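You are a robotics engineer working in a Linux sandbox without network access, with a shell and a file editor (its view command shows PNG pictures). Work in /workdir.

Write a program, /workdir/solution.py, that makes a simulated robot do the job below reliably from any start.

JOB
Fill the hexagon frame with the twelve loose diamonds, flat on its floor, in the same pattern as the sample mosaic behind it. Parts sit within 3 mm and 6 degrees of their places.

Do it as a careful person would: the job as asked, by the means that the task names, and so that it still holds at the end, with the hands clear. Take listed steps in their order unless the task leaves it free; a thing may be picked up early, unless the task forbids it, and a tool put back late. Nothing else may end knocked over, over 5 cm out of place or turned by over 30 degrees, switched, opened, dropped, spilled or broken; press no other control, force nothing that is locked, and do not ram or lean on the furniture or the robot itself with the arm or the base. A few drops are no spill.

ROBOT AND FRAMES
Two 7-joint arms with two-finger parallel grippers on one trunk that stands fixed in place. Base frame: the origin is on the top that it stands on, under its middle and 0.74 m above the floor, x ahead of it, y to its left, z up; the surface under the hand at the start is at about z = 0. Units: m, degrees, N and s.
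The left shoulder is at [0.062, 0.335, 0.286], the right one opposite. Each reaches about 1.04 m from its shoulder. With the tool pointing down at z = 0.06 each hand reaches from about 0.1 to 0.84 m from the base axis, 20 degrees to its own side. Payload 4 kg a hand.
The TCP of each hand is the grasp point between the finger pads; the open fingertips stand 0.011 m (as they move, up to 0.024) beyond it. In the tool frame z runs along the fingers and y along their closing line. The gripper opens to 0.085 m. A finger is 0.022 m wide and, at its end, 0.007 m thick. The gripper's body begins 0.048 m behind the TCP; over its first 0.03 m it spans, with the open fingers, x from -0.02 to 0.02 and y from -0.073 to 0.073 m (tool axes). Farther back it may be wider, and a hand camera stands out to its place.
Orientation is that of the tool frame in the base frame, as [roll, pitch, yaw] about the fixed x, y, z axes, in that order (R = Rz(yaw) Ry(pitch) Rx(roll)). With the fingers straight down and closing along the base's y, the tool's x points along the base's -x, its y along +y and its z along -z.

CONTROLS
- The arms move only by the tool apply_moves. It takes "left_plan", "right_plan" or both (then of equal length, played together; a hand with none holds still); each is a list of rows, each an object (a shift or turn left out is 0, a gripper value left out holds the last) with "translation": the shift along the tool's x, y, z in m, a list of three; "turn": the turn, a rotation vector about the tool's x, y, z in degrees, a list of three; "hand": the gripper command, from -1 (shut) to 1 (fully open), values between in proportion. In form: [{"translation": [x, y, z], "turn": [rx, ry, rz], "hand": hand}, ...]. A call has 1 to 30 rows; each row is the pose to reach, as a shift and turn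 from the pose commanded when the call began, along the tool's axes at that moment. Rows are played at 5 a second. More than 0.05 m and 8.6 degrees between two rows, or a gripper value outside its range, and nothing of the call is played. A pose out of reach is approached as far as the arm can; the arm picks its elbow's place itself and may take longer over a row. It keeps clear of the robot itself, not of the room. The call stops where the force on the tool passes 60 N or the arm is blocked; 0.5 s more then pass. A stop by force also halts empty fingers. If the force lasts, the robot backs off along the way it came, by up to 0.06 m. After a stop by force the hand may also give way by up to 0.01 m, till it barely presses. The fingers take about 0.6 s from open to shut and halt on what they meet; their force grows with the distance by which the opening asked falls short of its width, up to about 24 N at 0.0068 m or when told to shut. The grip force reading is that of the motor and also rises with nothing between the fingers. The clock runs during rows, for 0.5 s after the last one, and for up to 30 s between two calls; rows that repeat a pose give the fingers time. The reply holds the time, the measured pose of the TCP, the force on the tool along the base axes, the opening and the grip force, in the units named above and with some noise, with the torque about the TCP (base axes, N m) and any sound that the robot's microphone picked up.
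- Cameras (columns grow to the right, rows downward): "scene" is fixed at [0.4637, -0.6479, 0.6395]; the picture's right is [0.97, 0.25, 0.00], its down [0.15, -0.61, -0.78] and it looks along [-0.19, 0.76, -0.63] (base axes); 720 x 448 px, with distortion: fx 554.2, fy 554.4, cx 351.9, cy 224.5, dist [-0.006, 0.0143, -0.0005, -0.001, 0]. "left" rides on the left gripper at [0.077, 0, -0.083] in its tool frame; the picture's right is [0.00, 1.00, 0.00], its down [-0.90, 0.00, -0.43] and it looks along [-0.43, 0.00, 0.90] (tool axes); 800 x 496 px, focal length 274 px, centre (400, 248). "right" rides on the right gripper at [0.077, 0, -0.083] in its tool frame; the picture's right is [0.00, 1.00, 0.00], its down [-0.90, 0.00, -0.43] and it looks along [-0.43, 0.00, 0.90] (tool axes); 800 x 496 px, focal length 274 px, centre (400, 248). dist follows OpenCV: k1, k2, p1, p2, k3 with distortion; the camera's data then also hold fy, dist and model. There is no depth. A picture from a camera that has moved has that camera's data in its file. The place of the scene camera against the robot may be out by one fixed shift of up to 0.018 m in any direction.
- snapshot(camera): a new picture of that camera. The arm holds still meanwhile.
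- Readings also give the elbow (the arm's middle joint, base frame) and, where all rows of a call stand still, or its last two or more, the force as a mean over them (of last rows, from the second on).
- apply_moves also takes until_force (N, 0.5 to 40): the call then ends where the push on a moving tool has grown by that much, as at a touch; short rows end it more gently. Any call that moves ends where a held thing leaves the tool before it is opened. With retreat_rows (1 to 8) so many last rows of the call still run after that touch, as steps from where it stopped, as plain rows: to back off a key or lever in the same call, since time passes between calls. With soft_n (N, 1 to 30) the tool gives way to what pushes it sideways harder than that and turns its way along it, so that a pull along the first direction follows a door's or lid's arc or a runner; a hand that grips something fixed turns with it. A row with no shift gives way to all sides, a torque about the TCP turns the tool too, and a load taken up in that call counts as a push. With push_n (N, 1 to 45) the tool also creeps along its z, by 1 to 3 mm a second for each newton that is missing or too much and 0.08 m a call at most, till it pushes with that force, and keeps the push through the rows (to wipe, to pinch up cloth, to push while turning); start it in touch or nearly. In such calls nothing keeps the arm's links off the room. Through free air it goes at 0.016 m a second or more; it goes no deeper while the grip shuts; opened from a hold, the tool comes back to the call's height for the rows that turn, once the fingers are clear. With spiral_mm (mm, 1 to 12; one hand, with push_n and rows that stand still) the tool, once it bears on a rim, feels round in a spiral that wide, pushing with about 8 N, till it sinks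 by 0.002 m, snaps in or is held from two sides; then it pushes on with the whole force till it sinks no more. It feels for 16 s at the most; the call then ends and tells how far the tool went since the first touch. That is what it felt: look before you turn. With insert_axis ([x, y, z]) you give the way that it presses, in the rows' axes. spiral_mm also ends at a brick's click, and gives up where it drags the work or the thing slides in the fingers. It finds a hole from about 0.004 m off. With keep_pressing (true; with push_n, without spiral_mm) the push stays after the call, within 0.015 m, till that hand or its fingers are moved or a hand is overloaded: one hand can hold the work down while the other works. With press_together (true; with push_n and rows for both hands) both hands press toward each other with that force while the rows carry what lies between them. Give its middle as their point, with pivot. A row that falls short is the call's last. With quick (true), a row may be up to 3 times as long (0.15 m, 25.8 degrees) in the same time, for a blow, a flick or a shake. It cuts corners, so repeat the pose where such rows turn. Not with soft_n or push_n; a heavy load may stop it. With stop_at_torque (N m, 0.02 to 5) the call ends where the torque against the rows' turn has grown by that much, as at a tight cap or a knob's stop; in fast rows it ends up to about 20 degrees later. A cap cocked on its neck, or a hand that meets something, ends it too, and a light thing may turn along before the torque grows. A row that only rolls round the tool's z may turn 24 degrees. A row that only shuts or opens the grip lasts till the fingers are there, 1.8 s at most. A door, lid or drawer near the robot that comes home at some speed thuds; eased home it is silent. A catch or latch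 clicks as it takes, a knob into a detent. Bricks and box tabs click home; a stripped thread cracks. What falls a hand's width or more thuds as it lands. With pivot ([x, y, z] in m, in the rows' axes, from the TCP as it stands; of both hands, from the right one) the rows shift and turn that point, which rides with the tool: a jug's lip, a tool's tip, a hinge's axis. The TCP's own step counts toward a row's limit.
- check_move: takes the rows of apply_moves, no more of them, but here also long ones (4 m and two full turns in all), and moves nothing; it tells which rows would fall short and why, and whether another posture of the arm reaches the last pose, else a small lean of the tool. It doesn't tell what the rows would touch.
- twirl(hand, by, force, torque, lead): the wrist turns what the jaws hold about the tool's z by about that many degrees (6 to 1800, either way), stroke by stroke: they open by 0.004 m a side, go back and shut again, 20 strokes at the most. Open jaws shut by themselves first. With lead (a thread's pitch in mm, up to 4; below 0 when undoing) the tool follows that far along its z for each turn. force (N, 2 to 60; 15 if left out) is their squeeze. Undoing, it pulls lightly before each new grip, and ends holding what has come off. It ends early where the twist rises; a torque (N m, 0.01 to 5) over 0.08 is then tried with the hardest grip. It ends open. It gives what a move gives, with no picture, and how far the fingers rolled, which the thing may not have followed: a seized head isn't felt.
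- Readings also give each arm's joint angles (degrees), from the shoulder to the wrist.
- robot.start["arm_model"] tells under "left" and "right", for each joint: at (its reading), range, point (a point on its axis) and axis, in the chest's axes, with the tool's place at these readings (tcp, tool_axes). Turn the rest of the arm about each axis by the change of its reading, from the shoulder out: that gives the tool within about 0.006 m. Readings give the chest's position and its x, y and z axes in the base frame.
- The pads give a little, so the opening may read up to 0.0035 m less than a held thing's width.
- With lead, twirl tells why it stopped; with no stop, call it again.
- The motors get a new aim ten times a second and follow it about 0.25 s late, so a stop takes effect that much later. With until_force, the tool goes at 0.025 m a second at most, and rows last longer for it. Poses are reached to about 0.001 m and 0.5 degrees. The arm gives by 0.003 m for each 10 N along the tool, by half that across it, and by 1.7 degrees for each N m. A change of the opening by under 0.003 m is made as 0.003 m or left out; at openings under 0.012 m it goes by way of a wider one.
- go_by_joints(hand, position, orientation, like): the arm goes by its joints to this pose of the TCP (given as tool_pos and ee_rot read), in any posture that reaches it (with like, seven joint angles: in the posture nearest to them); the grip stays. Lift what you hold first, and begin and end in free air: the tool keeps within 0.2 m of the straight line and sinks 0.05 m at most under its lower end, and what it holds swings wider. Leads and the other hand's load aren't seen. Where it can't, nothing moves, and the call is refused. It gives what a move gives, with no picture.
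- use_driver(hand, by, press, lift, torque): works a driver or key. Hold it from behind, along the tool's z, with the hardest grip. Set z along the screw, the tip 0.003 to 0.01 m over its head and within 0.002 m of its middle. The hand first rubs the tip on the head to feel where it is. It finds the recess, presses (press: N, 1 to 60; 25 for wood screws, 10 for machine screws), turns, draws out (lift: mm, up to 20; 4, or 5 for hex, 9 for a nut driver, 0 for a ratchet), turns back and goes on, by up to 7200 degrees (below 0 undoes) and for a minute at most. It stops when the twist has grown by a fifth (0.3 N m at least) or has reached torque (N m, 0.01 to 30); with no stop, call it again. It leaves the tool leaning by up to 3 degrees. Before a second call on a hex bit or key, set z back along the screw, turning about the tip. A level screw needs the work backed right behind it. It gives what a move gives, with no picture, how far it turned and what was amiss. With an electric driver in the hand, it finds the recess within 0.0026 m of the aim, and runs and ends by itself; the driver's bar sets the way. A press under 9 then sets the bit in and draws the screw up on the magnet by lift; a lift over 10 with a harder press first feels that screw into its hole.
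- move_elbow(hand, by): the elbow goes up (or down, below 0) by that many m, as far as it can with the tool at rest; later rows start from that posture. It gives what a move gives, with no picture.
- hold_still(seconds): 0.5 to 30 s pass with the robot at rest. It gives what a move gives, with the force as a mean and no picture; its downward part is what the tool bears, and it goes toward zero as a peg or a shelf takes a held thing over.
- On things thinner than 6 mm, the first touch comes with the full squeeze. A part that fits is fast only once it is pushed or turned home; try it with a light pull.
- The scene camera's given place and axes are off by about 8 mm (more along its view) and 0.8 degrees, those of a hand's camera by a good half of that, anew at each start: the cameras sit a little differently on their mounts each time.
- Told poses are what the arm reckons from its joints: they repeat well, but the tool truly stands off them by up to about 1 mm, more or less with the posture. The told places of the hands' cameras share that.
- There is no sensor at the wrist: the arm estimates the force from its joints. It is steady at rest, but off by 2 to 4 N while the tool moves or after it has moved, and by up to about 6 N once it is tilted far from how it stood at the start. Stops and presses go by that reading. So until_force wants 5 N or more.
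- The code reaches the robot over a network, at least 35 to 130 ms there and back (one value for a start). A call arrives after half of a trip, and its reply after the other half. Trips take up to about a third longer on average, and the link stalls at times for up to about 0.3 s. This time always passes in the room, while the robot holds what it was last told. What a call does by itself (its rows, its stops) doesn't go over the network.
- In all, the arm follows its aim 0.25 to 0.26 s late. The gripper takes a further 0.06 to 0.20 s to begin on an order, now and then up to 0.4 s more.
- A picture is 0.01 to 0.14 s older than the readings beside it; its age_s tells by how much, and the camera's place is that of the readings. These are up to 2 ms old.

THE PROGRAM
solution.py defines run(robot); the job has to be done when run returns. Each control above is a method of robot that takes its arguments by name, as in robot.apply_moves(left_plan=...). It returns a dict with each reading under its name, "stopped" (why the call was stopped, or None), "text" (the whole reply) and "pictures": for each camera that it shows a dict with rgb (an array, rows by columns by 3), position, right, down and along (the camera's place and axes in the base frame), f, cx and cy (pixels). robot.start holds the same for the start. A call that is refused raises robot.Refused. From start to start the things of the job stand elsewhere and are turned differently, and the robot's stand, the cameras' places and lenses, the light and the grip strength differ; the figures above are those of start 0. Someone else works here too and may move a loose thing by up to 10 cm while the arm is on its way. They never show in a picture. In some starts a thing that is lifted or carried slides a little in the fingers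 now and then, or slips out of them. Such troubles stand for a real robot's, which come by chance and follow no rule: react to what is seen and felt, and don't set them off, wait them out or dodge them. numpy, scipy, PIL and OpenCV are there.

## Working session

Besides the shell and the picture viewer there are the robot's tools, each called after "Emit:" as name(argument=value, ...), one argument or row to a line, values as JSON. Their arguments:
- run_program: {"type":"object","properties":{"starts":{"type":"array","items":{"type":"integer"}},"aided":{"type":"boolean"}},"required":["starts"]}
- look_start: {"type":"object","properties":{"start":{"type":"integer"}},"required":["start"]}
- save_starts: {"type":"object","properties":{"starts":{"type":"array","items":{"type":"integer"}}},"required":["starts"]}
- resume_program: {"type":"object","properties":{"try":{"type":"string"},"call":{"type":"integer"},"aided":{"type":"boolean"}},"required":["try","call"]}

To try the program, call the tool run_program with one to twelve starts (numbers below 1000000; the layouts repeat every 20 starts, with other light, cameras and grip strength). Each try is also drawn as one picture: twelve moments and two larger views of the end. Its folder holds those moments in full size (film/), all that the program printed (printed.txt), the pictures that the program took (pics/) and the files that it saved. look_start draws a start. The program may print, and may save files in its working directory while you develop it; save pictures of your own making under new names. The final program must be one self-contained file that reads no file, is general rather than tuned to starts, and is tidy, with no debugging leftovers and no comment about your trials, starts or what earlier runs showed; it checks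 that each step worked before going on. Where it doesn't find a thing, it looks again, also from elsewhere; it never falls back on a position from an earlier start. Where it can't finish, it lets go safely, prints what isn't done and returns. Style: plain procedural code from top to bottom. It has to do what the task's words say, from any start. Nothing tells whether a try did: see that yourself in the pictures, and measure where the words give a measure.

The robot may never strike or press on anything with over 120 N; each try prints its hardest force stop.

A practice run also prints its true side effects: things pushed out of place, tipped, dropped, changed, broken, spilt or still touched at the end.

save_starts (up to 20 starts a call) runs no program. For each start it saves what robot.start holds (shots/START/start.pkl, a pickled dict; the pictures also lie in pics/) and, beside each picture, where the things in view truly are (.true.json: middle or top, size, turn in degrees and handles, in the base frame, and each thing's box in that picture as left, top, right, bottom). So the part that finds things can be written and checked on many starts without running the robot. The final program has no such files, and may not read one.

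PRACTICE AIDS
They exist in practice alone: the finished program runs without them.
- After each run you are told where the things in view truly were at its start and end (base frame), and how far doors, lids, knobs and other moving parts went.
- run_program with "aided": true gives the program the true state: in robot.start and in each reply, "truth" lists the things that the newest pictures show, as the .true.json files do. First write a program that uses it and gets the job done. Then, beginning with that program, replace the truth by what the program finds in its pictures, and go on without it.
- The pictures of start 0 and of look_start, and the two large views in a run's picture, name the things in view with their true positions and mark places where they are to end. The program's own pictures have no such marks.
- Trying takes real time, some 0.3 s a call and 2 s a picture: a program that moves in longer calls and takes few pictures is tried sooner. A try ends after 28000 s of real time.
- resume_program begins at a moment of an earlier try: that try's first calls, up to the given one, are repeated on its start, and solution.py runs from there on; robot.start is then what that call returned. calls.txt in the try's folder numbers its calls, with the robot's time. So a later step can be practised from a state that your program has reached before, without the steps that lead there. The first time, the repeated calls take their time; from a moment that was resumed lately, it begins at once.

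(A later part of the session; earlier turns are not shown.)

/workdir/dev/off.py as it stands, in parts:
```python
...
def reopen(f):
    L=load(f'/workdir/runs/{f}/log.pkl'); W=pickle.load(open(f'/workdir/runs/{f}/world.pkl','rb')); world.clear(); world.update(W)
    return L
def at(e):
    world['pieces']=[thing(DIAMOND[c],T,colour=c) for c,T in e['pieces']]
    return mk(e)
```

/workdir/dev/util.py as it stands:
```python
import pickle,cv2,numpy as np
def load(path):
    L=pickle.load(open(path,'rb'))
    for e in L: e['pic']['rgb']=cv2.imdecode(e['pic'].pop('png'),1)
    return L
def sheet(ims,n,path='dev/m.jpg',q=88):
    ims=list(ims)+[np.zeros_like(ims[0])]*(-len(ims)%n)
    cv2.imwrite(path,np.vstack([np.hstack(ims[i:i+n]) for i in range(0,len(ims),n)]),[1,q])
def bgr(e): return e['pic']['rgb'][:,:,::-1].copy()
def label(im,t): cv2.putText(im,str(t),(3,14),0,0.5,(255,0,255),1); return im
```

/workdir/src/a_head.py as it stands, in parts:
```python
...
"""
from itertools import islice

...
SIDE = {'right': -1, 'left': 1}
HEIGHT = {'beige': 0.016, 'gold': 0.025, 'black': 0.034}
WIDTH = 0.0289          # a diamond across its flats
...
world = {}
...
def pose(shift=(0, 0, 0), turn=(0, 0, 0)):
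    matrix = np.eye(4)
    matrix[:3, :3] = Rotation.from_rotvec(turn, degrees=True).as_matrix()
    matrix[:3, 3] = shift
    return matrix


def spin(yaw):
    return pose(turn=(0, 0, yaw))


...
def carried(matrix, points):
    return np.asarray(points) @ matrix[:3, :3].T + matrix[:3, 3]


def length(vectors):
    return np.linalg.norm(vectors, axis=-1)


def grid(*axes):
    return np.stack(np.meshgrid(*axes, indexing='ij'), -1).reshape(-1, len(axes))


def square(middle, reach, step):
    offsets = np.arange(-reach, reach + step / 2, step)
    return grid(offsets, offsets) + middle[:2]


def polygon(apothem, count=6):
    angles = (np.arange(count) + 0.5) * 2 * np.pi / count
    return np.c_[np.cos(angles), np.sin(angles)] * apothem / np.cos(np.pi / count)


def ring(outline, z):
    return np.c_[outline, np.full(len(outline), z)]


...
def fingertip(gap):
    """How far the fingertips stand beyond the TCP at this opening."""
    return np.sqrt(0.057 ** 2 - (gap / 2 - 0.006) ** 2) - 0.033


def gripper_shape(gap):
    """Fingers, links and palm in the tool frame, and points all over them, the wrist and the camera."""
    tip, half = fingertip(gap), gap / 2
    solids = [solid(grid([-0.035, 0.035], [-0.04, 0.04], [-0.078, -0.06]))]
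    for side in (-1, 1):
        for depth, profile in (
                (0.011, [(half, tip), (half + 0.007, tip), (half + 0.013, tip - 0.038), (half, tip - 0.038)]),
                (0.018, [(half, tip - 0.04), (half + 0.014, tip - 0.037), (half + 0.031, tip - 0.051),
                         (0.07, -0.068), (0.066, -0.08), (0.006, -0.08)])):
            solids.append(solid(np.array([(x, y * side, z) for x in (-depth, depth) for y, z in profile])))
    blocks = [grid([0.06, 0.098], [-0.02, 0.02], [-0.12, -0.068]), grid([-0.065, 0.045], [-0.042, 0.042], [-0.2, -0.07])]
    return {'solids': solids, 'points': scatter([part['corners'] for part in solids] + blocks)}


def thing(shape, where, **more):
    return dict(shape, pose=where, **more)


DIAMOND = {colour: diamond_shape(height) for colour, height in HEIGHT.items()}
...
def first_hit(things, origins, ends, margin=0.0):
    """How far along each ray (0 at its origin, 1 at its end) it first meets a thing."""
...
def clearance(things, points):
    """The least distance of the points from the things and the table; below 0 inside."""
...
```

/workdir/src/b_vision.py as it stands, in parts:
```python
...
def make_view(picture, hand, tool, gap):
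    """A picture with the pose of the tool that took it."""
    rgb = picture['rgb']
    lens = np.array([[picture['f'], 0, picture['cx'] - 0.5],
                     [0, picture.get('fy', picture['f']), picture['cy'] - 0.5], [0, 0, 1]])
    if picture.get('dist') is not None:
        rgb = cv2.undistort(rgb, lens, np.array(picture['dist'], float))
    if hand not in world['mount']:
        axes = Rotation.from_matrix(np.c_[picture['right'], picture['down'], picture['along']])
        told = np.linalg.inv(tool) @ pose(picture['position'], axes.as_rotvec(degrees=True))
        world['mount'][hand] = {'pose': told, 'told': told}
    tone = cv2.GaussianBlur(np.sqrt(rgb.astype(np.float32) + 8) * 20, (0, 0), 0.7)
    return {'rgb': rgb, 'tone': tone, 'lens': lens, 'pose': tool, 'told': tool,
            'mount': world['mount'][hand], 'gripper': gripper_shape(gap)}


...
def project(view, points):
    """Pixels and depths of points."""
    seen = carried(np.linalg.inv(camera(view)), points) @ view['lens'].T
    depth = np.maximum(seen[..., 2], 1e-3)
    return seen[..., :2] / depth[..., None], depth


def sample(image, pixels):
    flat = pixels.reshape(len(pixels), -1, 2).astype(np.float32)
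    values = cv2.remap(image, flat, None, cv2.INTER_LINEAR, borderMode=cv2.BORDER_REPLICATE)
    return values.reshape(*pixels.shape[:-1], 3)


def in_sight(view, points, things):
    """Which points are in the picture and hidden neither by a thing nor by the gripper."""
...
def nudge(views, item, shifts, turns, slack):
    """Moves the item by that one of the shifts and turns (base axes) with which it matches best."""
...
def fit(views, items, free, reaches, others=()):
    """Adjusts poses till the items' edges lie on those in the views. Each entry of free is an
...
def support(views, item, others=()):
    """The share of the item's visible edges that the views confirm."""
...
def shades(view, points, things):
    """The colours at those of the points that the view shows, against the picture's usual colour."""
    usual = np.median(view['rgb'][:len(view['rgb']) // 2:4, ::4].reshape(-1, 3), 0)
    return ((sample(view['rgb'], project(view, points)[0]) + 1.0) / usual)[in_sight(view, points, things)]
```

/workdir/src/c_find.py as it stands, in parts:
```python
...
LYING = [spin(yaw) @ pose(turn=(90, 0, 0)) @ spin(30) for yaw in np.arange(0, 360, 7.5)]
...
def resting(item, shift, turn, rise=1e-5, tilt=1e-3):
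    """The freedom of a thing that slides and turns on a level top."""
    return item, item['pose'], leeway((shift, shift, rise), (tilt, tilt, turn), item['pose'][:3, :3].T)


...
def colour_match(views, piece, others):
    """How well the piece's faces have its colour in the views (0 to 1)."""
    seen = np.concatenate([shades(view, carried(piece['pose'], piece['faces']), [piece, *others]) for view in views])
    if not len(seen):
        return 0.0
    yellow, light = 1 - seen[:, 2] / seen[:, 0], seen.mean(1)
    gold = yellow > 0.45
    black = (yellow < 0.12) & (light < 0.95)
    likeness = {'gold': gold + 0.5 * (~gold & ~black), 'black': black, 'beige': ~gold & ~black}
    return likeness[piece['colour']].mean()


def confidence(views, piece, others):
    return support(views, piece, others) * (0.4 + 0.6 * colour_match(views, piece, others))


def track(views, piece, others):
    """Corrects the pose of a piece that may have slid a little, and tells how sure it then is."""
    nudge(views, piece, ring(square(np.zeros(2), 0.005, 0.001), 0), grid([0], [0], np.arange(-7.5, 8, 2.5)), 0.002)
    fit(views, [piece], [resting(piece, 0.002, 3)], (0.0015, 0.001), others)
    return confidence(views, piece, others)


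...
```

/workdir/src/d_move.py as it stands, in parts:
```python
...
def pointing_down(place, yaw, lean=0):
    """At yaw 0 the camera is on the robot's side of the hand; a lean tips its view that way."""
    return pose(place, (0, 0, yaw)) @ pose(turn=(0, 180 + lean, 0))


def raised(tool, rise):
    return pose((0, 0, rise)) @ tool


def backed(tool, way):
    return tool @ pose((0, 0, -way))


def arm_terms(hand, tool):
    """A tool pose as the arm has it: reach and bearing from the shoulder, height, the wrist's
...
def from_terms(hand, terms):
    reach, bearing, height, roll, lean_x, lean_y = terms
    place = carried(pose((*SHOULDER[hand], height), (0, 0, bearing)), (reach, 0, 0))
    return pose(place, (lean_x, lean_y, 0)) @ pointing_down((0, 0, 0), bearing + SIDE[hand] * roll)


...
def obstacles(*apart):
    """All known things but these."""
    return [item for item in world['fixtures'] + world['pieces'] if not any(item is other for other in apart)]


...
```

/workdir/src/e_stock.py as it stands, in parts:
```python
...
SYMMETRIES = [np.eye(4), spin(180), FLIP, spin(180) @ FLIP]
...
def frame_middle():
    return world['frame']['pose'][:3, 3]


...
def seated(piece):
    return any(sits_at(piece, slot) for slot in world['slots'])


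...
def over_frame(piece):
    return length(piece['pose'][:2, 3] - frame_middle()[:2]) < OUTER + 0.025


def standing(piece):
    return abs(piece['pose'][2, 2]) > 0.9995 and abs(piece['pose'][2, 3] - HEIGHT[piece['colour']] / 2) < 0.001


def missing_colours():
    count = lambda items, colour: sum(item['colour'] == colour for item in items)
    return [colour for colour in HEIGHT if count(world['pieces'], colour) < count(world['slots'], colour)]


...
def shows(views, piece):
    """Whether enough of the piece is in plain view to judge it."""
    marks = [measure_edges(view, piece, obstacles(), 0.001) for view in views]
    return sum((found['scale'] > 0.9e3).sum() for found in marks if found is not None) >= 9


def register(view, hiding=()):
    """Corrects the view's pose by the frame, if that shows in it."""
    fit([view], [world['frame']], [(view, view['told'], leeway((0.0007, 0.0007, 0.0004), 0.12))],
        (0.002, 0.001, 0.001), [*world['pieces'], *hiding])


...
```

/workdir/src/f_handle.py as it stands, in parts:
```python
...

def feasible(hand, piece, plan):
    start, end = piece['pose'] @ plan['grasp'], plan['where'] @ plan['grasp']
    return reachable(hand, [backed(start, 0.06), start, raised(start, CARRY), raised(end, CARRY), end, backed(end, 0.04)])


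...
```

View /workdir/dev/m.png

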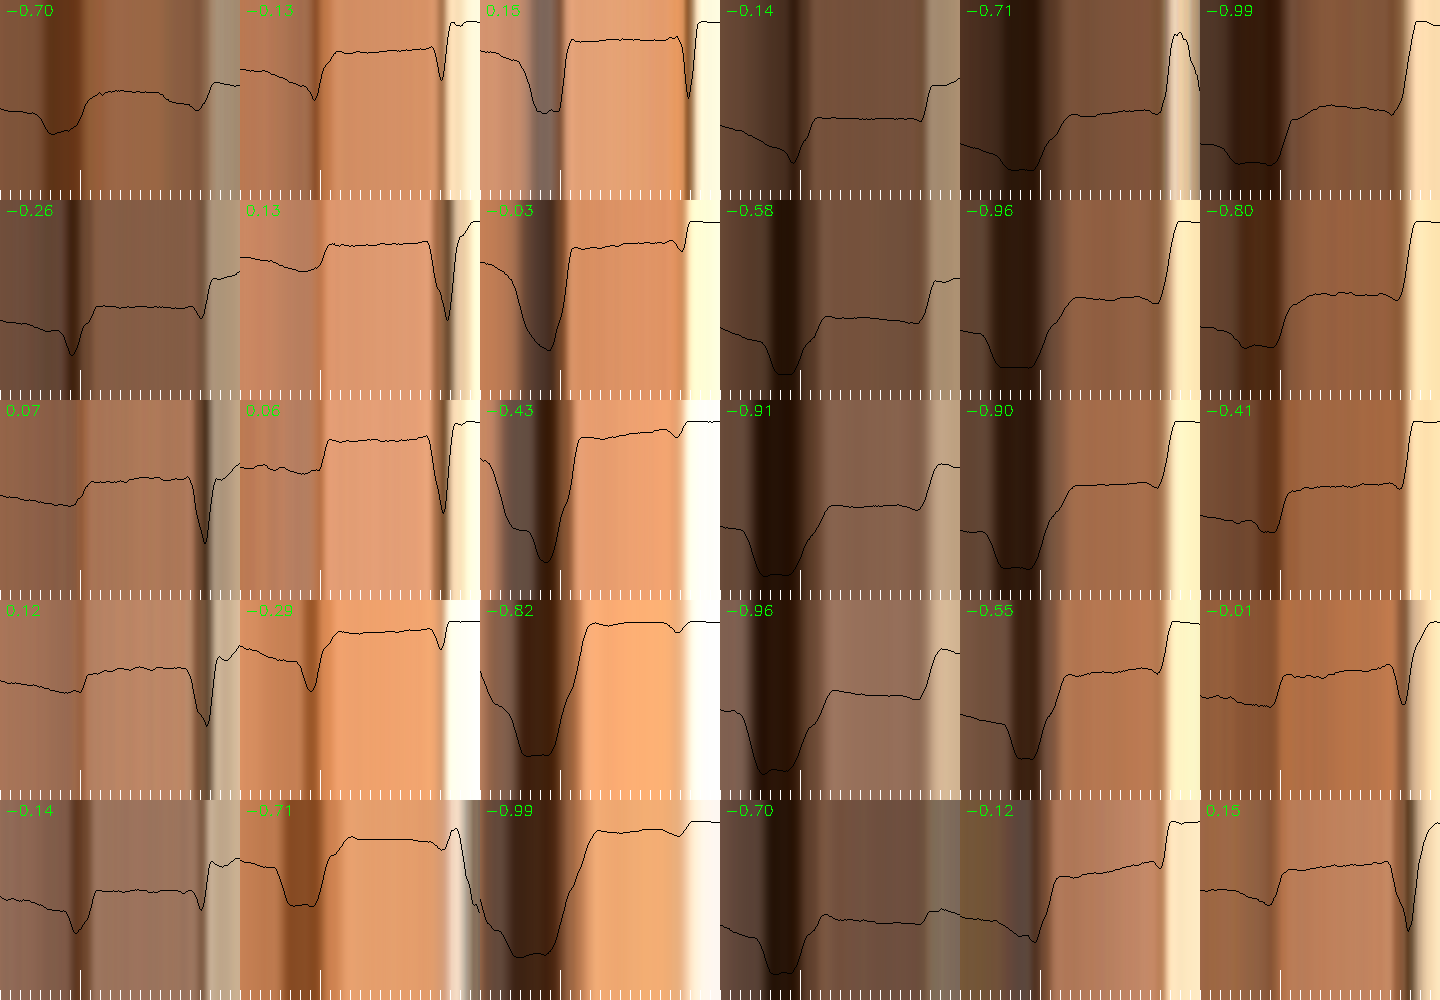

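```bash
cd /workdir && cat > dev/t_col.py <<'E'
exec(open('/workdir/dev/off.py').read())
runs=['007_start20','008_start21','008_start22','008_start30','008_start34','008_start36']
ims=[]
for i,f in enumerate(runs):
    L=reopen(f)
    for j,h in enumerate(SIDE):
        E=[e for e in L if e['hand']==h]
        if not E: continue
        med=np.array([np.median(e['pic']['rgb'][:248:4,::4].reshape(-1,3),0) for e in E])
        us=np.median(med[:6]/med[:6].mean(1)[:,None],0)
        print(f,h,us,'spread',np.std(med[:12]/med[:12].mean(1)[:,None],0), med.mean(1)[:12].astype(int))
        im=np.full((270,390,3),255,np.uint8)
        for x in np.arange(-.2,1,.1): cv2.line(im,(int((x+.3)*300),0),(int((x+.3)*300),270),(220,220,220) if abs(x)>.01 else (100,100,255))
        for e in E[:90]:
            if e['tag'] not in('pick','look_down','look_round'): continue
            v=at(e)
            for p in world['pieces']:
                pts=carried(p['pose'],p['faces']); ok=in_sight(v,pts,obstacles())&(project(v,pts)[1]<0.25)
                if not ok.any(): continue
                for c in (sample(v['rgb'],project(v,pts)[0])+1.0)[ok]:
                    cv2.circle(im,(int((1.3-(c[2]/us[2])/(c[0]/us[0]))*300),int(265-c.mean())),1,{'gold':(0,160,255),'beige':(0,180,0),'black':(0,0,0)}[p['colour']],-1)
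        ims.append(label(im,f+h))
sheet(ims,4)
E
python3 dev/t_col.py
```

```text
007_start20 right [1.   1.   1.01] spread [0.03 0.01 0.03] [178 174 159 192 190 155 160 168 184 144 131 152]
007_start20 left [0.97 1.02 1.01] spread [0.02 0.   0.02] [184 145 176 176 156 147 181 210 169 161 153 162]
008_start21 right [1.   1.01 0.99] spread [0.03 0.01 0.02] [178 203 187 229 228 200 172 229 209 163 155 178]
008_start21 left [1.   0.99 1.  ] spread [0.01 0.   0.01] [186 208 195 193 188 198 153 147 171 189 209 197]
008_start22 right [1.07 1.   0.93] spread [0.03 0.01 0.03] [151 186 170 192 187 182 151 178 169 161 142 181]
008_start22 left [1.02 1.01 0.97] spread [0.02 0.01 0.02] [175 163 190 172 195 179 191 187 168 189 169 158]
008_start30 right [1.03 1.02 0.95] spread [0.03 0.01 0.03] [183 181 189 194 192 199 169 188 183 172 180 183]
008_start30 left [0.99 1.02 0.99] spread [0.02 0.01 0.02] [170 180 153 179 177 182 180 180 158 167 156 179]
008_start34 right [0.98 1.01 1.  ] spread [0.01 0.01 0.01] [153 138 161 173 162 183 159 158 178 152 131 144]
008_start34 left [1.04 1.   0.97] spread [0.02 0.01 0.02] [153 185 156 188 159 179 175 155 194 170 184 171]
008_start36 right [1.04 0.99 0.97] spread [0.02 0.   0.02] [179 198 213 210 239 235 220 212 232 215 177 176]
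```

View /workdir/dev/m.jpg

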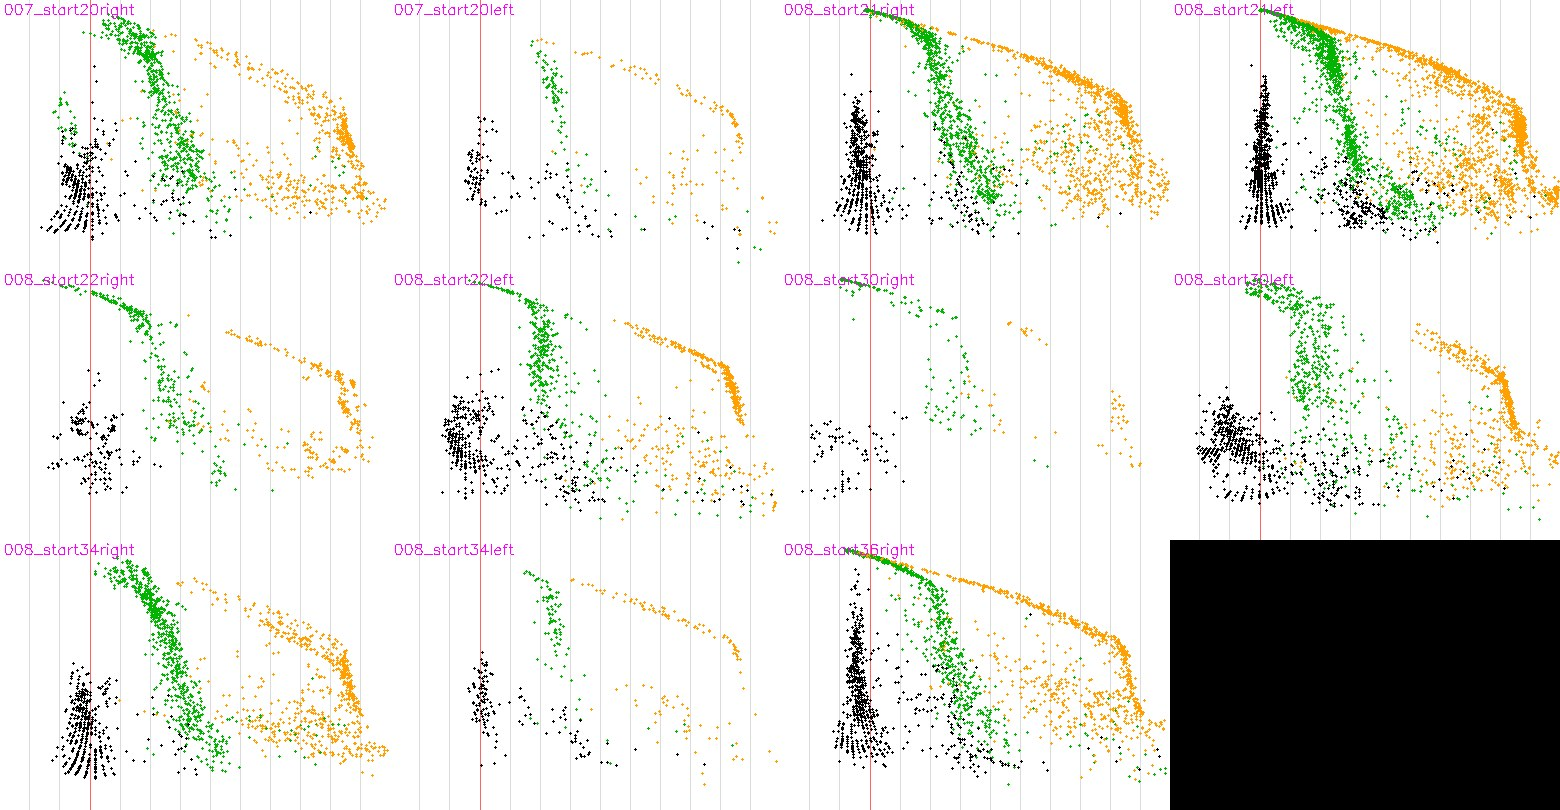

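```bash
cd /workdir && python3 - <<'E'
import re
def sub(f,a,b):
    s=open(f).read(); assert s.count(a)==1,(f,a,s.count(a)); open(f,'w').write(s.replace(a,b))
sub('src/b_vision.py',"""        world['mount'][hand] = {'pose': told, 'told': told}
""","""        table = np.median(rgb[:len(rgb) // 2].reshape(-1, 3), 0)
        world['mount'][hand] = {'pose': told, 'told': told, 'cast': table / table.mean()}
""")
sub('src/b_vision.py','''    """The colours at those of the points that the view shows, against the picture's usual colour."""
    usual = np.median(view['rgb'][:len(view['rgb']) // 2:4, ::4].reshape(-1, 3), 0)
    return ((sample(view['rgb'], project(view, points)[0]) + 1.0) / usual)[in_sight(view, points, things)]
''','''    """The colours, without the camera's cast, at those of the points that the view shows."""
    return ((sample(view['rgb'], project(view, points)[0]) + 1.0) / view['mount']['cast'])[in_sight(view, points, things)]
''')
sub('src/c_find.py',"""    gold = yellow > 0.45
    black = (yellow < 0.12) & (light < 0.95)
    likeness = {'gold': gold + 0.5 * (~gold & ~black), 'black': black, 'beige': ~gold & ~black}
""","""    gold = yellow > np.where(light > 200, 0.28, 0.45)
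    black = (yellow < 0.12) & (light < 215)
    beige = ~gold & ~black
    likeness = {'gold': gold + 0.4 * beige, 'black': black + 0.6 * (beige & (light < 110)), 'beige': beige}
""")
sub('src/c_find.py',"""    nudge(views, piece, ring(square(np.zeros(2), 0.005, 0.001), 0), grid([0], [0], np.arange(-7.5, 8, 2.5)), 0.002)
    fit(views, [piece], [resting(piece, 0.002, 3)], (0.0015, 0.001), others)
    return confidence(views, piece, others)
""","""    moved = dict(piece)
    nudge(views, moved, ring(square(np.zeros(2), 0.005, 0.001), 0), grid([0], [0], np.arange(-7.5, 8, 2.5)), 0.002)
    for trial in (piece, moved):
        fit(views, [trial], [resting(trial, 0.001, 2)], (0.0015, 0.001), others)
    if support(views, moved, others) > support(views, piece, others) + 30 * length((moved['pose'] - piece['pose'])[:2, 3]):
        piece['pose'] = moved['pose']
    return confidence(views, piece, others)
""")
sub('dev/off.py',"world.update(W)\n","""world.update(W)
    for h,m in world['mount'].items():
        if 'cast' not in m:
            rgb=next(e for e in L if e['hand']==h)['pic']['rgb']; t=np.median(rgb[:248].reshape(-1,3),0); m['cast']=t/t.mean()
""")
E
cat > dev/t_trk.py <<'E'
exec(open('/workdir/dev/off.py').read())
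runs=sys.argv[1:] or ['007_start20','008_start21','008_start22','008_start30','008_start34','008_start36']
R={}
for f in runs:
    L=reopen(f); print(f,{h:m['cast'] for h,m in world['mount'].items()})
    for n,e in enumerate(L):
        if e['tag'] not in('look_down',): continue
        v=at(e)
        for p in world['pieces']:
            for s in world['slots']:
                if p['colour']==s['colour'] and length((p['pose']-s['pose'])[:3,3])<0.009 and standing(p): p['pose']=s['pose']
        register(v)
        for p in world['pieces']:
            if seated(p) and shows([v],p):
                t=thing(p,p['pose']); c=track([v],t,obstacles(p)); d=length((t['pose']-p['pose'])[:3,3])*1e3
                R.setdefault(p['colour'],[]).append((c,d,support([v],t,obstacles(p))))
                if c<0.45 or not seated(t): print('  ',n,p['colour'],p['pose'][:2,3]*1e3,round(c,2),round(d,1),round(support([v],p,obstacles(p)),2),round(support([v],t,obstacles(p)),2))
for k,r in R.items(): print(k,len(r),np.percentile(r,[0,2,10,50,90,98,100],axis=0).T)
E
python3 dev/t_trk.py
```

```text
007_start20 {'right': array([1.04, 1.01, 0.96]), 'left': array([1.  , 1.03, 0.97])}
008_start21 {'right': array([1.01, 1.  , 0.99]), 'left': array([1.01, 1.  , 1.  ])}
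008_start22 {'right': array([1.09, 1.  , 0.91]), 'left': array([1.05, 1.01, 0.94])}
008_start30 {'right': array([1.03, 1.02, 0.95]), 'left': array([1.01, 1.03, 0.96])}
008_start34 {'right': array([0.99, 1.  , 1.01]), 'left': array([1.04, 1.  , 0.96])}
008_start36 {'right': array([1.05, 0.98, 0.97])}
beige 248 [[0.48 0.51 0.62 0.77 0.88 0.9  0.91]
 [0.02 0.12 0.23 0.55 1.14 1.63 2.27]
 [0.6  0.65 0.71 0.82 0.89 0.9  0.91]]
gold 171 [[0.6  0.63 0.68 0.82 0.88 0.9  0.91]
 [0.03 0.06 0.14 0.47 0.93 1.25 1.45]
 [0.67 0.71 0.76 0.84 0.89 0.91 0.92]]
black 67 [[0.52 0.57 0.61 0.71 0.8  0.87 0.9 ]
 [0.07 0.14 0.21 0.45 1.1  1.62 1.78]
 [0.62 0.64 0.68 0.82 0.88 0.9  0.91]]
```

```bash
cd /workdir && python3 - <<'E'
s=open('src/f_handle.py').read()
a=s.index('BITE = '); b=s.index('def feasible')
s=s[:a]+'''BITES = (0.011, 0.0065)     # how far the fingertips reach down a diamond, at best and at least
CARRY = 0.052               # the height of its underside on the way
LET_GO = 0.006              # how much the fingers open to let go


def tilt_of(where):
    """How far a diamond in this pose is from upright."""
    return np.degrees(np.arccos(min(abs(where[2, 2]), 1)))


def grasps(piece, plain):
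    """The ways to grip a piece by two opposite faces: the tool's pose in the piece's frame, the
    width gripped and the bite. A plain grasp takes two walls, straight from the top."""
    height = HEIGHT[piece['colour']]
    pairs = [(spin(yaw), WIDTH) for yaw in (-30, 30, 150, 210)]
    if not plain:
        pairs += [(pose(turn=(roll, 0, 0)), height) for roll in (90, -90)]
    for closing, width in pairs:
        for slant in range(0, 360, 180 if plain else 15):
            axes = closing @ pose(turn=(0, slant, 0))
            cos, sin = abs(spin(slant)[:2, 0])
            surface = 0.5 / max(cos / height, sin * 3 ** 0.5 / WIDTH) if width == WIDTH else WIDTH / 2
            for bite in BITES if (piece['pose'] @ axes)[2, 2] < -0.45 else ():
                yield backed(axes, surface - bite + fingertip(width)), width, bite


def room(tool, gap, others):
    """How far the gripper keeps from the other things at this pose and just before it."""
    points = gripper_shape(gap)['points']
    return clearance(others, np.concatenate([carried(backed(tool, way), points) for way in (0, 0.015, 0.04)]))


def widest_opening(tool, width, others):
    for spare, least in ((0.018, 0.002), (0.012, 0.0012), (0.007, 0.0008)):
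        if room(tool, width + spare, others) > least:
            return width + spare
    return None


def headroom(tool, width, others):
    """How far above this pose the gripper has to let go to keep clear; None if that is too far."""
    return next((rise for rise in (0, 0.001, 0.002, 0.003, 0.004)
                 if room(raised(tool, rise), width + LET_GO, others) > 0.0008), None)


def free_spots(piece):
    """Some bare places on the table near the frame, the nearest to the piece first."""
    spots = square(frame_middle(), 0.24, 0.02)
    away = length(spots - frame_middle()[:2])
    spots = spots[(away > 0.14) & (away < 0.24) & (spots[:, 0] > 0.18)]
    others, found = obstacles(piece), []
    for spot in sorted(spots, key=lambda spot: length(spot - piece['pose'][:2, 3])):
        if (all(length(spot - other) > 0.05 for other in found) and first_hit(others, ring([spot], 0.3), ring([spot], 0))[0] > 1
                and clearance(others, ring(polygon(0.045, 12) + spot, 0.011)) > 0.01):
            found.append(spot)
    return found[:8]


def table_poses(piece, grasp, spots):
    """Poses in which the gripped piece rests on the table, as nearly upright as the grasp allows."""
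    lies = [pointing_down((0, 0, 0), 0, lean) @ np.linalg.inv(grasp) for lean in (0, 15, -15, 30, -30, 45, -45)]
    lies = [raised(lie, 0.0003 - carried(lie, piece['points'])[:, 2].min()) for lie in lies]
    for lie in sorted(lies, key=lambda lie: round(tilt_of(lie)) + 100 * lie[2, 3])[:3]:
        lie[:2, 3] = 0
        yield from (pose((*spot, 0), (0, 0, yaw)) @ lie for spot in spots for yaw in range(0, 360, 30))


def effort(hand, start, end):
    """What speaks against a move: a long roll, a wrist near its stop, a lean to or from the
    shoulder, a camera far out over the table."""
    before, after = arm_terms(hand, start), arm_terms(hand, end)
    outward = spin(after[1])[:3, 0] @ end[:3, 2]
    camera_out = length(carried(end, (0.08, 0, -0.08))[:2] - frame_middle()[:2])
    return (abs(after[3] - before[3]) / 200 + max(abs(after[3] - 165) - 110, 0) / 15 + length(after[4:]) / 20
            + 3 * abs(outward) + 3 * length((end - start)[:2, 3]) + 20 * max(camera_out - 0.33, 0))


def destinations(hand, piece, grasp, width, poses):
    """Those of the poses for the piece that leave the gripper room, with their costs; the easiest first."""
    poses = [(effort(hand, piece['pose'] @ grasp, where @ grasp) + min(tilt_of(where), 45) / 8, where)
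             for where in poses if (where @ grasp)[2, 2] < -0.45]
    others = obstacles(piece)
    for cost, where in sorted(poses, key=lambda entry: entry[0]):
        rise = headroom(where @ grasp, width, others)
        if rise is not None:
            yield cost + 100 * rise, where


def plans(hand, piece, slot):
    """The ways in which this hand might move the piece to the slot, or without one to the table;
    the easiest first. A piece on the bare table is only moved if it then stands."""
    spots = free_spots(piece) if slot is None else []
    must_stand = not over_frame(piece) and carried(piece['pose'], piece['points'])[:, 2].min() < 0.001 and lying(piece)
    grips = []
    for grasp, width, bite in grasps(piece, slot is not None):
        tool = piece['pose'] @ grasp
        slant = tilt_of(grasp)
        wide = widest_opening(tool, width, obstacles(piece)) if slant < 65 or not must_stand else None
        if wide:
            cost = effort(hand, world['aim'][hand], tool) + 100 * (width + 0.018 - wide) + 150 * (BITES[0] - bite)
            grips.append({'cost': cost, 'rank': cost + slant / 15, 'grasp': grasp, 'width': width, 'wide': wide})
    found = []
    for grip in sorted(grips, key=lambda grip: grip['rank'])[:10]:
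        poses = [slot['pose'] @ symmetry for symmetry in SYMMETRIES] if slot else table_poses(piece, grip['grasp'], spots)
        poses = [where for where in poses if tilt_of(where) < 35 or not must_stand]
        for cost, where in islice(destinations(hand, piece, grip['grasp'], grip['width'], poses), 2):
            found.append(dict(grip, cost=grip['cost'] + cost, where=where))
    return sorted(found, key=lambda plan: plan['cost'])


'''+s[b:]
open('src/f_handle.py','w').write(s)
def sub(f,a,b):
    s=open(f).read(); assert s.count(a)==1,(f,a,s.count(a)); open(f,'w').write(s.replace(a,b))
sub('src/f_handle.py',"""not over_frame(piece) and carried(piece['pose'], piece['points'])[:, 2].min() < 0.001 and lying(piece)""","not over_frame(piece) and lying(piece)")
sub('src/e_stock.py',"""def missing_colours""","""def lying(piece):
    \"\"\"Whether the piece lies on one of its walls on the table.\"\"\"
    return abs(piece['pose'][2, 2]) < 0.1 and abs(piece['pose'][2, 3] - WIDTH / 2) < 0.0015


def missing_colours""")
sub('src/a_head.py',"""def gripper_shape(gap):""","""@lru_cache(64)
def gripper_shape(gap):""")
sub('src/a_head.py',"from itertools","from functools import lru_cache\nfrom itertools")
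E
cat > dev/t_plan.py <<'E'
exec(open('/workdir/dev/off.py').read())
L=reopen('008_start21'); world['aim']={h:from_terms(h,(0.42,-30*SIDE[h],0.13,120,0,0)) for h in SIDE}
def rep(h,p,slot=None,n=3):
    t=time.time(); P=plans(h,p,slot); print(h,p['colour'],p['pose'][:3,3]*1e3,round(tilt_of(p['pose'])),len(P),'plans',round(time.time()-t,1),'s')
    for q in P[:n]:
        a,b=p['pose']@q['grasp'],q['where']@q['grasp']
        print('    cost %.1f w %.4f wide %.4f slant %.0f tip %.1f'%(q['cost'],q['width'],q['wide'],tilt_of(q['grasp']),(length(q['grasp'][:3,3])-fingertip(q['width']))*1e3),'tilt',round(tilt_of(a)),round(tilt_of(b)),'resid',round(tilt_of(q['where'])),'room %.4f'%room(a,q['wide'],obstacles(p)),'rise',headroom(b,q['width'],obstacles(p)),q['where'][:3,3])
if __name__=='__main__':
    at(L[43]); p=[p for p in world['pieces'] if not standing(p) and not seated(p)][0]
    for h in SIDE: rep(h,p)
    at(L[135]); p=[p for p in world['pieces'] if lying(p)][0]
    for h in SIDE: rep(h,p)
    world['pieces']=[]
    for c in HEIGHT:
        for yaw in (0,60):
            p=thing(DIAMOND[c],pose((.3,-.2,WIDTH/2),(0,0,yaw))@LYING[0],colour=c); rep('right',p,None,2)
E
python3 dev/t_plan.py
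```

```text
right gold [252.82   1.83  28.16] 46 20 plans 1.2 s
    cost 5.5 w 0.0289 wide 0.0469 slant 45 tip 0.8 tilt 21 45 resid 0 room 0.0028 rise 0 [ 0.35 -0.14  0.01]
    cost 5.6 w 0.0289 wide 0.0469 slant 45 tip 0.8 tilt 21 45 resid 0 room 0.0028 rise 0 [0.29 0.16 0.01]
    cost 6.2 w 0.0289 wide 0.0469 slant 45 tip 5.3 tilt 21 45 resid 0 room 0.0040 rise 0 [ 0.35 -0.14  0.01]
left gold [252.82   1.83  28.16] 46 20 plans 1.2 s
    cost 5.7 w 0.0289 wide 0.0469 slant 45 tip 0.8 tilt 21 45 resid 0 room 0.0028 rise 0 [ 0.29 -0.16  0.01]
    cost 5.7 w 0.0289 wide 0.0469 slant 45 tip 0.8 tilt 21 45 resid 0 room 0.0028 rise 0 [ 0.35 -0.14  0.01]
    cost 5.9 w 0.0289 wide 0.0469 slant 30 tip 7.9 tilt 24 30 resid 0 room 0.0021 rise 0 [ 0.29 -0.16  0.01]
right black [ 124.81 -113.41   14.5 ] 90 0 plans 0.1 s
left black [ 124.81 -113.41   14.5 ] 90 0 plans 0.1 s
right beige [ 300.   -200.     14.45] 90 0 plans 0.1 s
right beige [ 300.   -200.     14.45] 90 0 plans 0.1 s
right gold [ 300.   -200.     14.45] 90 0 plans 0.1 s
right gold [ 300.   -200.     14.45] 90 0 plans 0.1 s
right black [ 300.   -200.     14.45] 90 0 plans 0.1 s
right black [ 300.   -200.     14.45] 90 0 plans 0.1 s
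```

```bash
cd /workdir && cat > dev/t_lie.py <<'E'
exec(open('/workdir/dev/off.py').read())
for c in HEIGHT:
    p=thing(DIAMOND[c],pose((.3,-.2,WIDTH/2))@LYING[0],colour=c)
    for g,w,b in grasps(p,False):
        T=p['pose']@g
        if w!=WIDTH: continue
        pts=gripper_shape(w+0.007)['points']; z=carried(T,pts)[:,2]; k=z.argmin()
        tipz=z[pts[:,2]>-0.015].min(); link=z[(pts[:,2]<=-0.015)&(pts[:,2]>-0.081)&(abs(pts[:,0])<.036)].min()
        if T[2,0]>=-0.01 and T[2,1]>0: print(c,'slant %.0f'%tilt_of(g),'bite',b,'tilt %.0f'%tilt_of(T),'min %.1f'%(z.min()*1e3),pts[k]*1e3,'tip %.1f link %.1f'%(tipz*1e3,link*1e3))
E
python3 dev/t_lie.py
```

```text
beige slant 90 bite 0.011 tilt 30 min 0.2 [-11.  -25.   22.7] tip 0.2 link 29.4
beige slant 90 bite 0.0065 tilt 30 min 4.1 [-11.  -25.   22.7] tip 4.1 link 33.3
beige slant 75 bite 0.011 tilt 33 min -1.9 [-11.  -25.   22.7] tip -1.9 link 24.5
beige slant 75 bite 0.0065 tilt 33 min 1.8 [-11.  -25.   22.7] tip 1.8 link 28.2
beige slant 60 bite 0.011 tilt 41 min -3.3 [-11.  -25.   22.7] tip -3.3 link 18.2
beige slant 60 bite 0.0065 tilt 41 min 0.0 [-11.  -25.   22.7] tip 0.0 link 21.6
beige slant 45 bite 0.011 tilt 52 min -4.2 [-11.  -25.   22.7] tip -4.2 link 10.7
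beige slant 45 bite 0.0065 tilt 52 min -1.4 [-11.  -25.   22.7] tip -1.4 link 13.5
gold slant 90 bite 0.011 tilt 30 min 0.2 [-11.  -25.   22.7] tip 0.2 link 29.4
gold slant 90 bite 0.0065 tilt 30 min 4.1 [-11.  -25.   22.7] tip 4.1 link 33.3
gold slant 75 bite 0.011 tilt 33 min -1.9 [-11.  -25.   22.7] tip -1.9 link 24.5
gold slant 75 bite 0.0065 tilt 33 min 1.8 [-11.  -25.   22.7] tip 1.8 link 28.2
gold slant 60 bite 0.011 tilt 41 min -3.3 [-11.  -25.   22.7] tip -3.3 link 18.2
gold slant 60 bite 0.0065 tilt 41 min 0.0 [-11.  -25.   22.7] tip 0.0 link 21.6
gold slant 45 bite 0.011 tilt 52 min -3.9 [-11.  -25.   22.7] tip -3.9 link 11.0
gold slant 45 bite 0.0065 tilt 52 min -1.1 [-11.  -25.   22.7] tip -1.1 link 13.7
black slant 90 bite 0.011 tilt 30 min 0.2 [-11.  -25.   22.7] tip 0.2 link 29.4
black slant 90 bite 0.0065 tilt 30 min 4.1 [-11.  -25.   22.7] tip 4.1 link 33.3
black slant 75 bite 0.011 tilt 33 min -1.9 [-11.  -25.   22.7] tip -1.9 link 24.5
black slant 75 bite 0.0065 tilt 33 min 1.8 [-11.  -25.   22.7] tip 1.8 link 28.2
black slant 60 bite 0.011 tilt 41 min -3.3 [-11.  -25.   22.7] tip -3.3 link 18.2
black slant 60 bite 0.0065 tilt 41 min 0.0 [-11.  -25.   22.7] tip 0.0 link 21.6
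black slant 45 bite 0.011 tilt 52 min -3.9 [-11.  -25.   22.7] tip -3.9 link 11.0
black slant 45 bite 0.0065 tilt 52 min -1.1 [-11.  -25.   22.7] tip -1.1 link 13.7
```

```bash
cd /workdir && cat > dev/sub.py <<'E'
def sub(f,a,b):
    f='/workdir/'+f; s=open(f).read(); assert s.count(a)==1,(f,a,s.count(a)); open(f,'w').write(s.replace(a,b))
def cut(f,a,b,new):
    f='/workdir/'+f; s=open(f).read(); i=s.index(a); j=s.index(b,i) if b else len(s); open(f,'w').write(s[:i]+new+s[j:])
E
python3 - <<'E'
exec(open('dev/sub.py').read())
sub('src/f_handle.py',"""            for bite in BITES if (piece['pose'] @ axes)[2, 2] < -0.45 else ():
                yield backed(axes, surface - bite + fingertip(width)), width, bite
""","""            if (piece['pose'] @ axes)[2, 2] < -0.45:
                for bite, aside in grid(BITES, [0] if plain else [0, 0.006, -0.006]):
                    yield axes @ pose((aside, 0, bite - surface - fingertip(width))), width, BITES[0] - bite + abs(aside) / 2
""")
sub('src/f_handle.py',"""    width gripped and the bite. A plain""","""    width gripped and how much hold it lacks. A plain""")
sub('src/f_handle.py',"for grasp, width, bite in grasps","for grasp, width, lack in grasps")
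sub('src/f_handle.py',"150 * (BITES[0] - bite)","150 * lack")
E
python3 dev/t_plan.py
```

```text
right gold [252.82   1.83  28.16] 46 20 plans 2.7 s
    cost 5.5 w 0.0289 wide 0.0469 slant 45 tip 0.8 tilt 21 45 resid 0 room 0.0028 rise 0 [ 0.35 -0.14  0.01]
    cost 5.6 w 0.0289 wide 0.0469 slant 45 tip 0.8 tilt 21 45 resid 0 room 0.0028 rise 0 [0.29 0.16 0.01]
    cost 6.1 w 0.0289 wide 0.0469 slant 30 tip 4.1 tilt 24 30 resid 0 room 0.0024 rise 0 [ 0.35 -0.14  0.01]
left gold [252.82   1.83  28.16] 46 20 plans 2.7 s
    cost 5.4 w 0.0289 wide 0.0469 slant 15 tip 2.6 tilt 34 15 resid 0 room 0.0037 rise 0 [ 0.29 -0.16  0.01]
    cost 5.4 w 0.0289 wide 0.0469 slant 15 tip 2.6 tilt 34 15 resid 0 room 0.0037 rise 0 [ 0.23 -0.14  0.01]
    cost 5.6 w 0.0289 wide 0.0469 slant 30 tip 4.1 tilt 24 30 resid 0 room 0.0024 rise 0 [ 0.29 -0.16  0.01]
right black [ 124.81 -113.41   14.5 ] 90 16 plans 0.6 s
    cost 8.9 w 0.0289 wide 0.0409 slant 45 tip 5.9 tilt 52 45 resid 0 room 0.0018 rise 0 [ 0.19 -0.12  0.02]
    cost 9.2 w 0.0289 wide 0.0409 slant 45 tip 5.9 tilt 52 45 resid 0 room 0.0018 rise 0 [ 0.31 -0.22  0.02]
    cost 9.5 w 0.0289 wide 0.0409 slant 45 tip 5.9 tilt 52 45 resid 0 room 0.0018 rise 0 [ 0.19 -0.12  0.02]
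left black [ 124.81 -113.41   14.5 ] 90 16 plans 0.6 s
    cost 9.0 w 0.0289 wide 0.0409 slant 45 tip 5.9 tilt 52 45 resid 0 room 0.0018 rise 0 [ 0.19 -0.12  0.02]
    cost 9.2 w 0.0289 wide 0.0409 slant 45 tip 5.9 tilt 52 45 resid 0 room 0.0018 rise 0 [ 0.35 -0.14  0.02]
    cost 9.3 w 0.0289 wide 0.0409 slant 45 tip 5.9 tilt 52 45 resid 0 room 0.0018 rise 0 [ 0.19 -0.12  0.02]
right beige [ 300.   -200.     14.45] 90 14 plans 0.4 s
    cost 7.9 w 0.0289 wide 0.0409 slant 45 tip 5.4 tilt 52 45 resid 0 room 0.0014 rise 0.001 [ 0.25 -0.22  0.01]
    cost 8.0 w 0.0289 wide 0.0409 slant 45 tip 5.4 tilt 52 45 resid 0 room 0.0014 rise 0.003 [ 0.37 -0.22  0.01]
right beige [ 300.   -200.     14.45] 90 16 plans 0.4 s
    cost 8.1 w 0.0289 wide 0.0409 slant 45 tip 5.4 tilt 52 45 resid 0 room 0.0014 rise 0.001 [ 0.27 -0.16  0.01]
    cost 8.2 w 0.0289 wide 0.0409 slant 45 tip 5.4 tilt 52 45 resid 0 room 0.0014 rise 0.001 [ 0.35 -0.16  0.01]
right gold [ 300.   -200.     14.45] 90 14 plans 0.3 s
    cost 7.7 w 0.0289 wide 0.0409 slant 45 tip 5.9 tilt 52 45 resid 0 room 0.0017 rise 0 [ 0.37 -0.22  0.01]
    cost 8.1 w 0.0289 wide 0.0409 slant 45 tip 5.9 tilt 52 45 resid 0 room 0.0017 rise 0.004 [ 0.35 -0.16  0.01]
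right gold [ 300.   -200.     14.45] 90 16 plans 0.4 s
    cost 8.0 w 0.0289 wide 0.0409 slant 45 tip 5.9 tilt 52 45 resid 0 room 0.0017 rise 0 [ 0.27 -0.16  0.01]
    cost 8.1 w 0.0289 wide 0.0409 slant 45 tip 5.9 tilt 52 45 resid 0 room 0.0017 rise 0 [ 0.35 -0.16  0.01]
right black [ 300.   -200.     14.45] 90 14 plans 0.3 s
    cost 7.5 w 0.0289 wide 0.0409 slant 45 tip 5.9 tilt 52 45 resid 0 room 0.0017 rise 0 [ 0.31 -0.2   0.02]
    cost 7.7 w 0.0289 wide 0.0409 slant 45 tip 5.9 tilt 52 45 resid 0 room 0.0017 rise 0 [ 0.37 -0.22  0.02]
right black [ 300.   -200.     14.45] 90 16 plans 0.4 s
    cost 8.0 w 0.0289 wide 0.0409 slant 45 tip 5.9 tilt 52 45 resid 0 room 0.0017 rise 0 [ 0.27 -0.16  0.02]
    cost 8.1 w 0.0289 wide 0.0409 slant 45 tip 5.9 tilt 52 45 resid 0 room 0.0017 rise 0 [ 0.35 -0.16  0.02]
```

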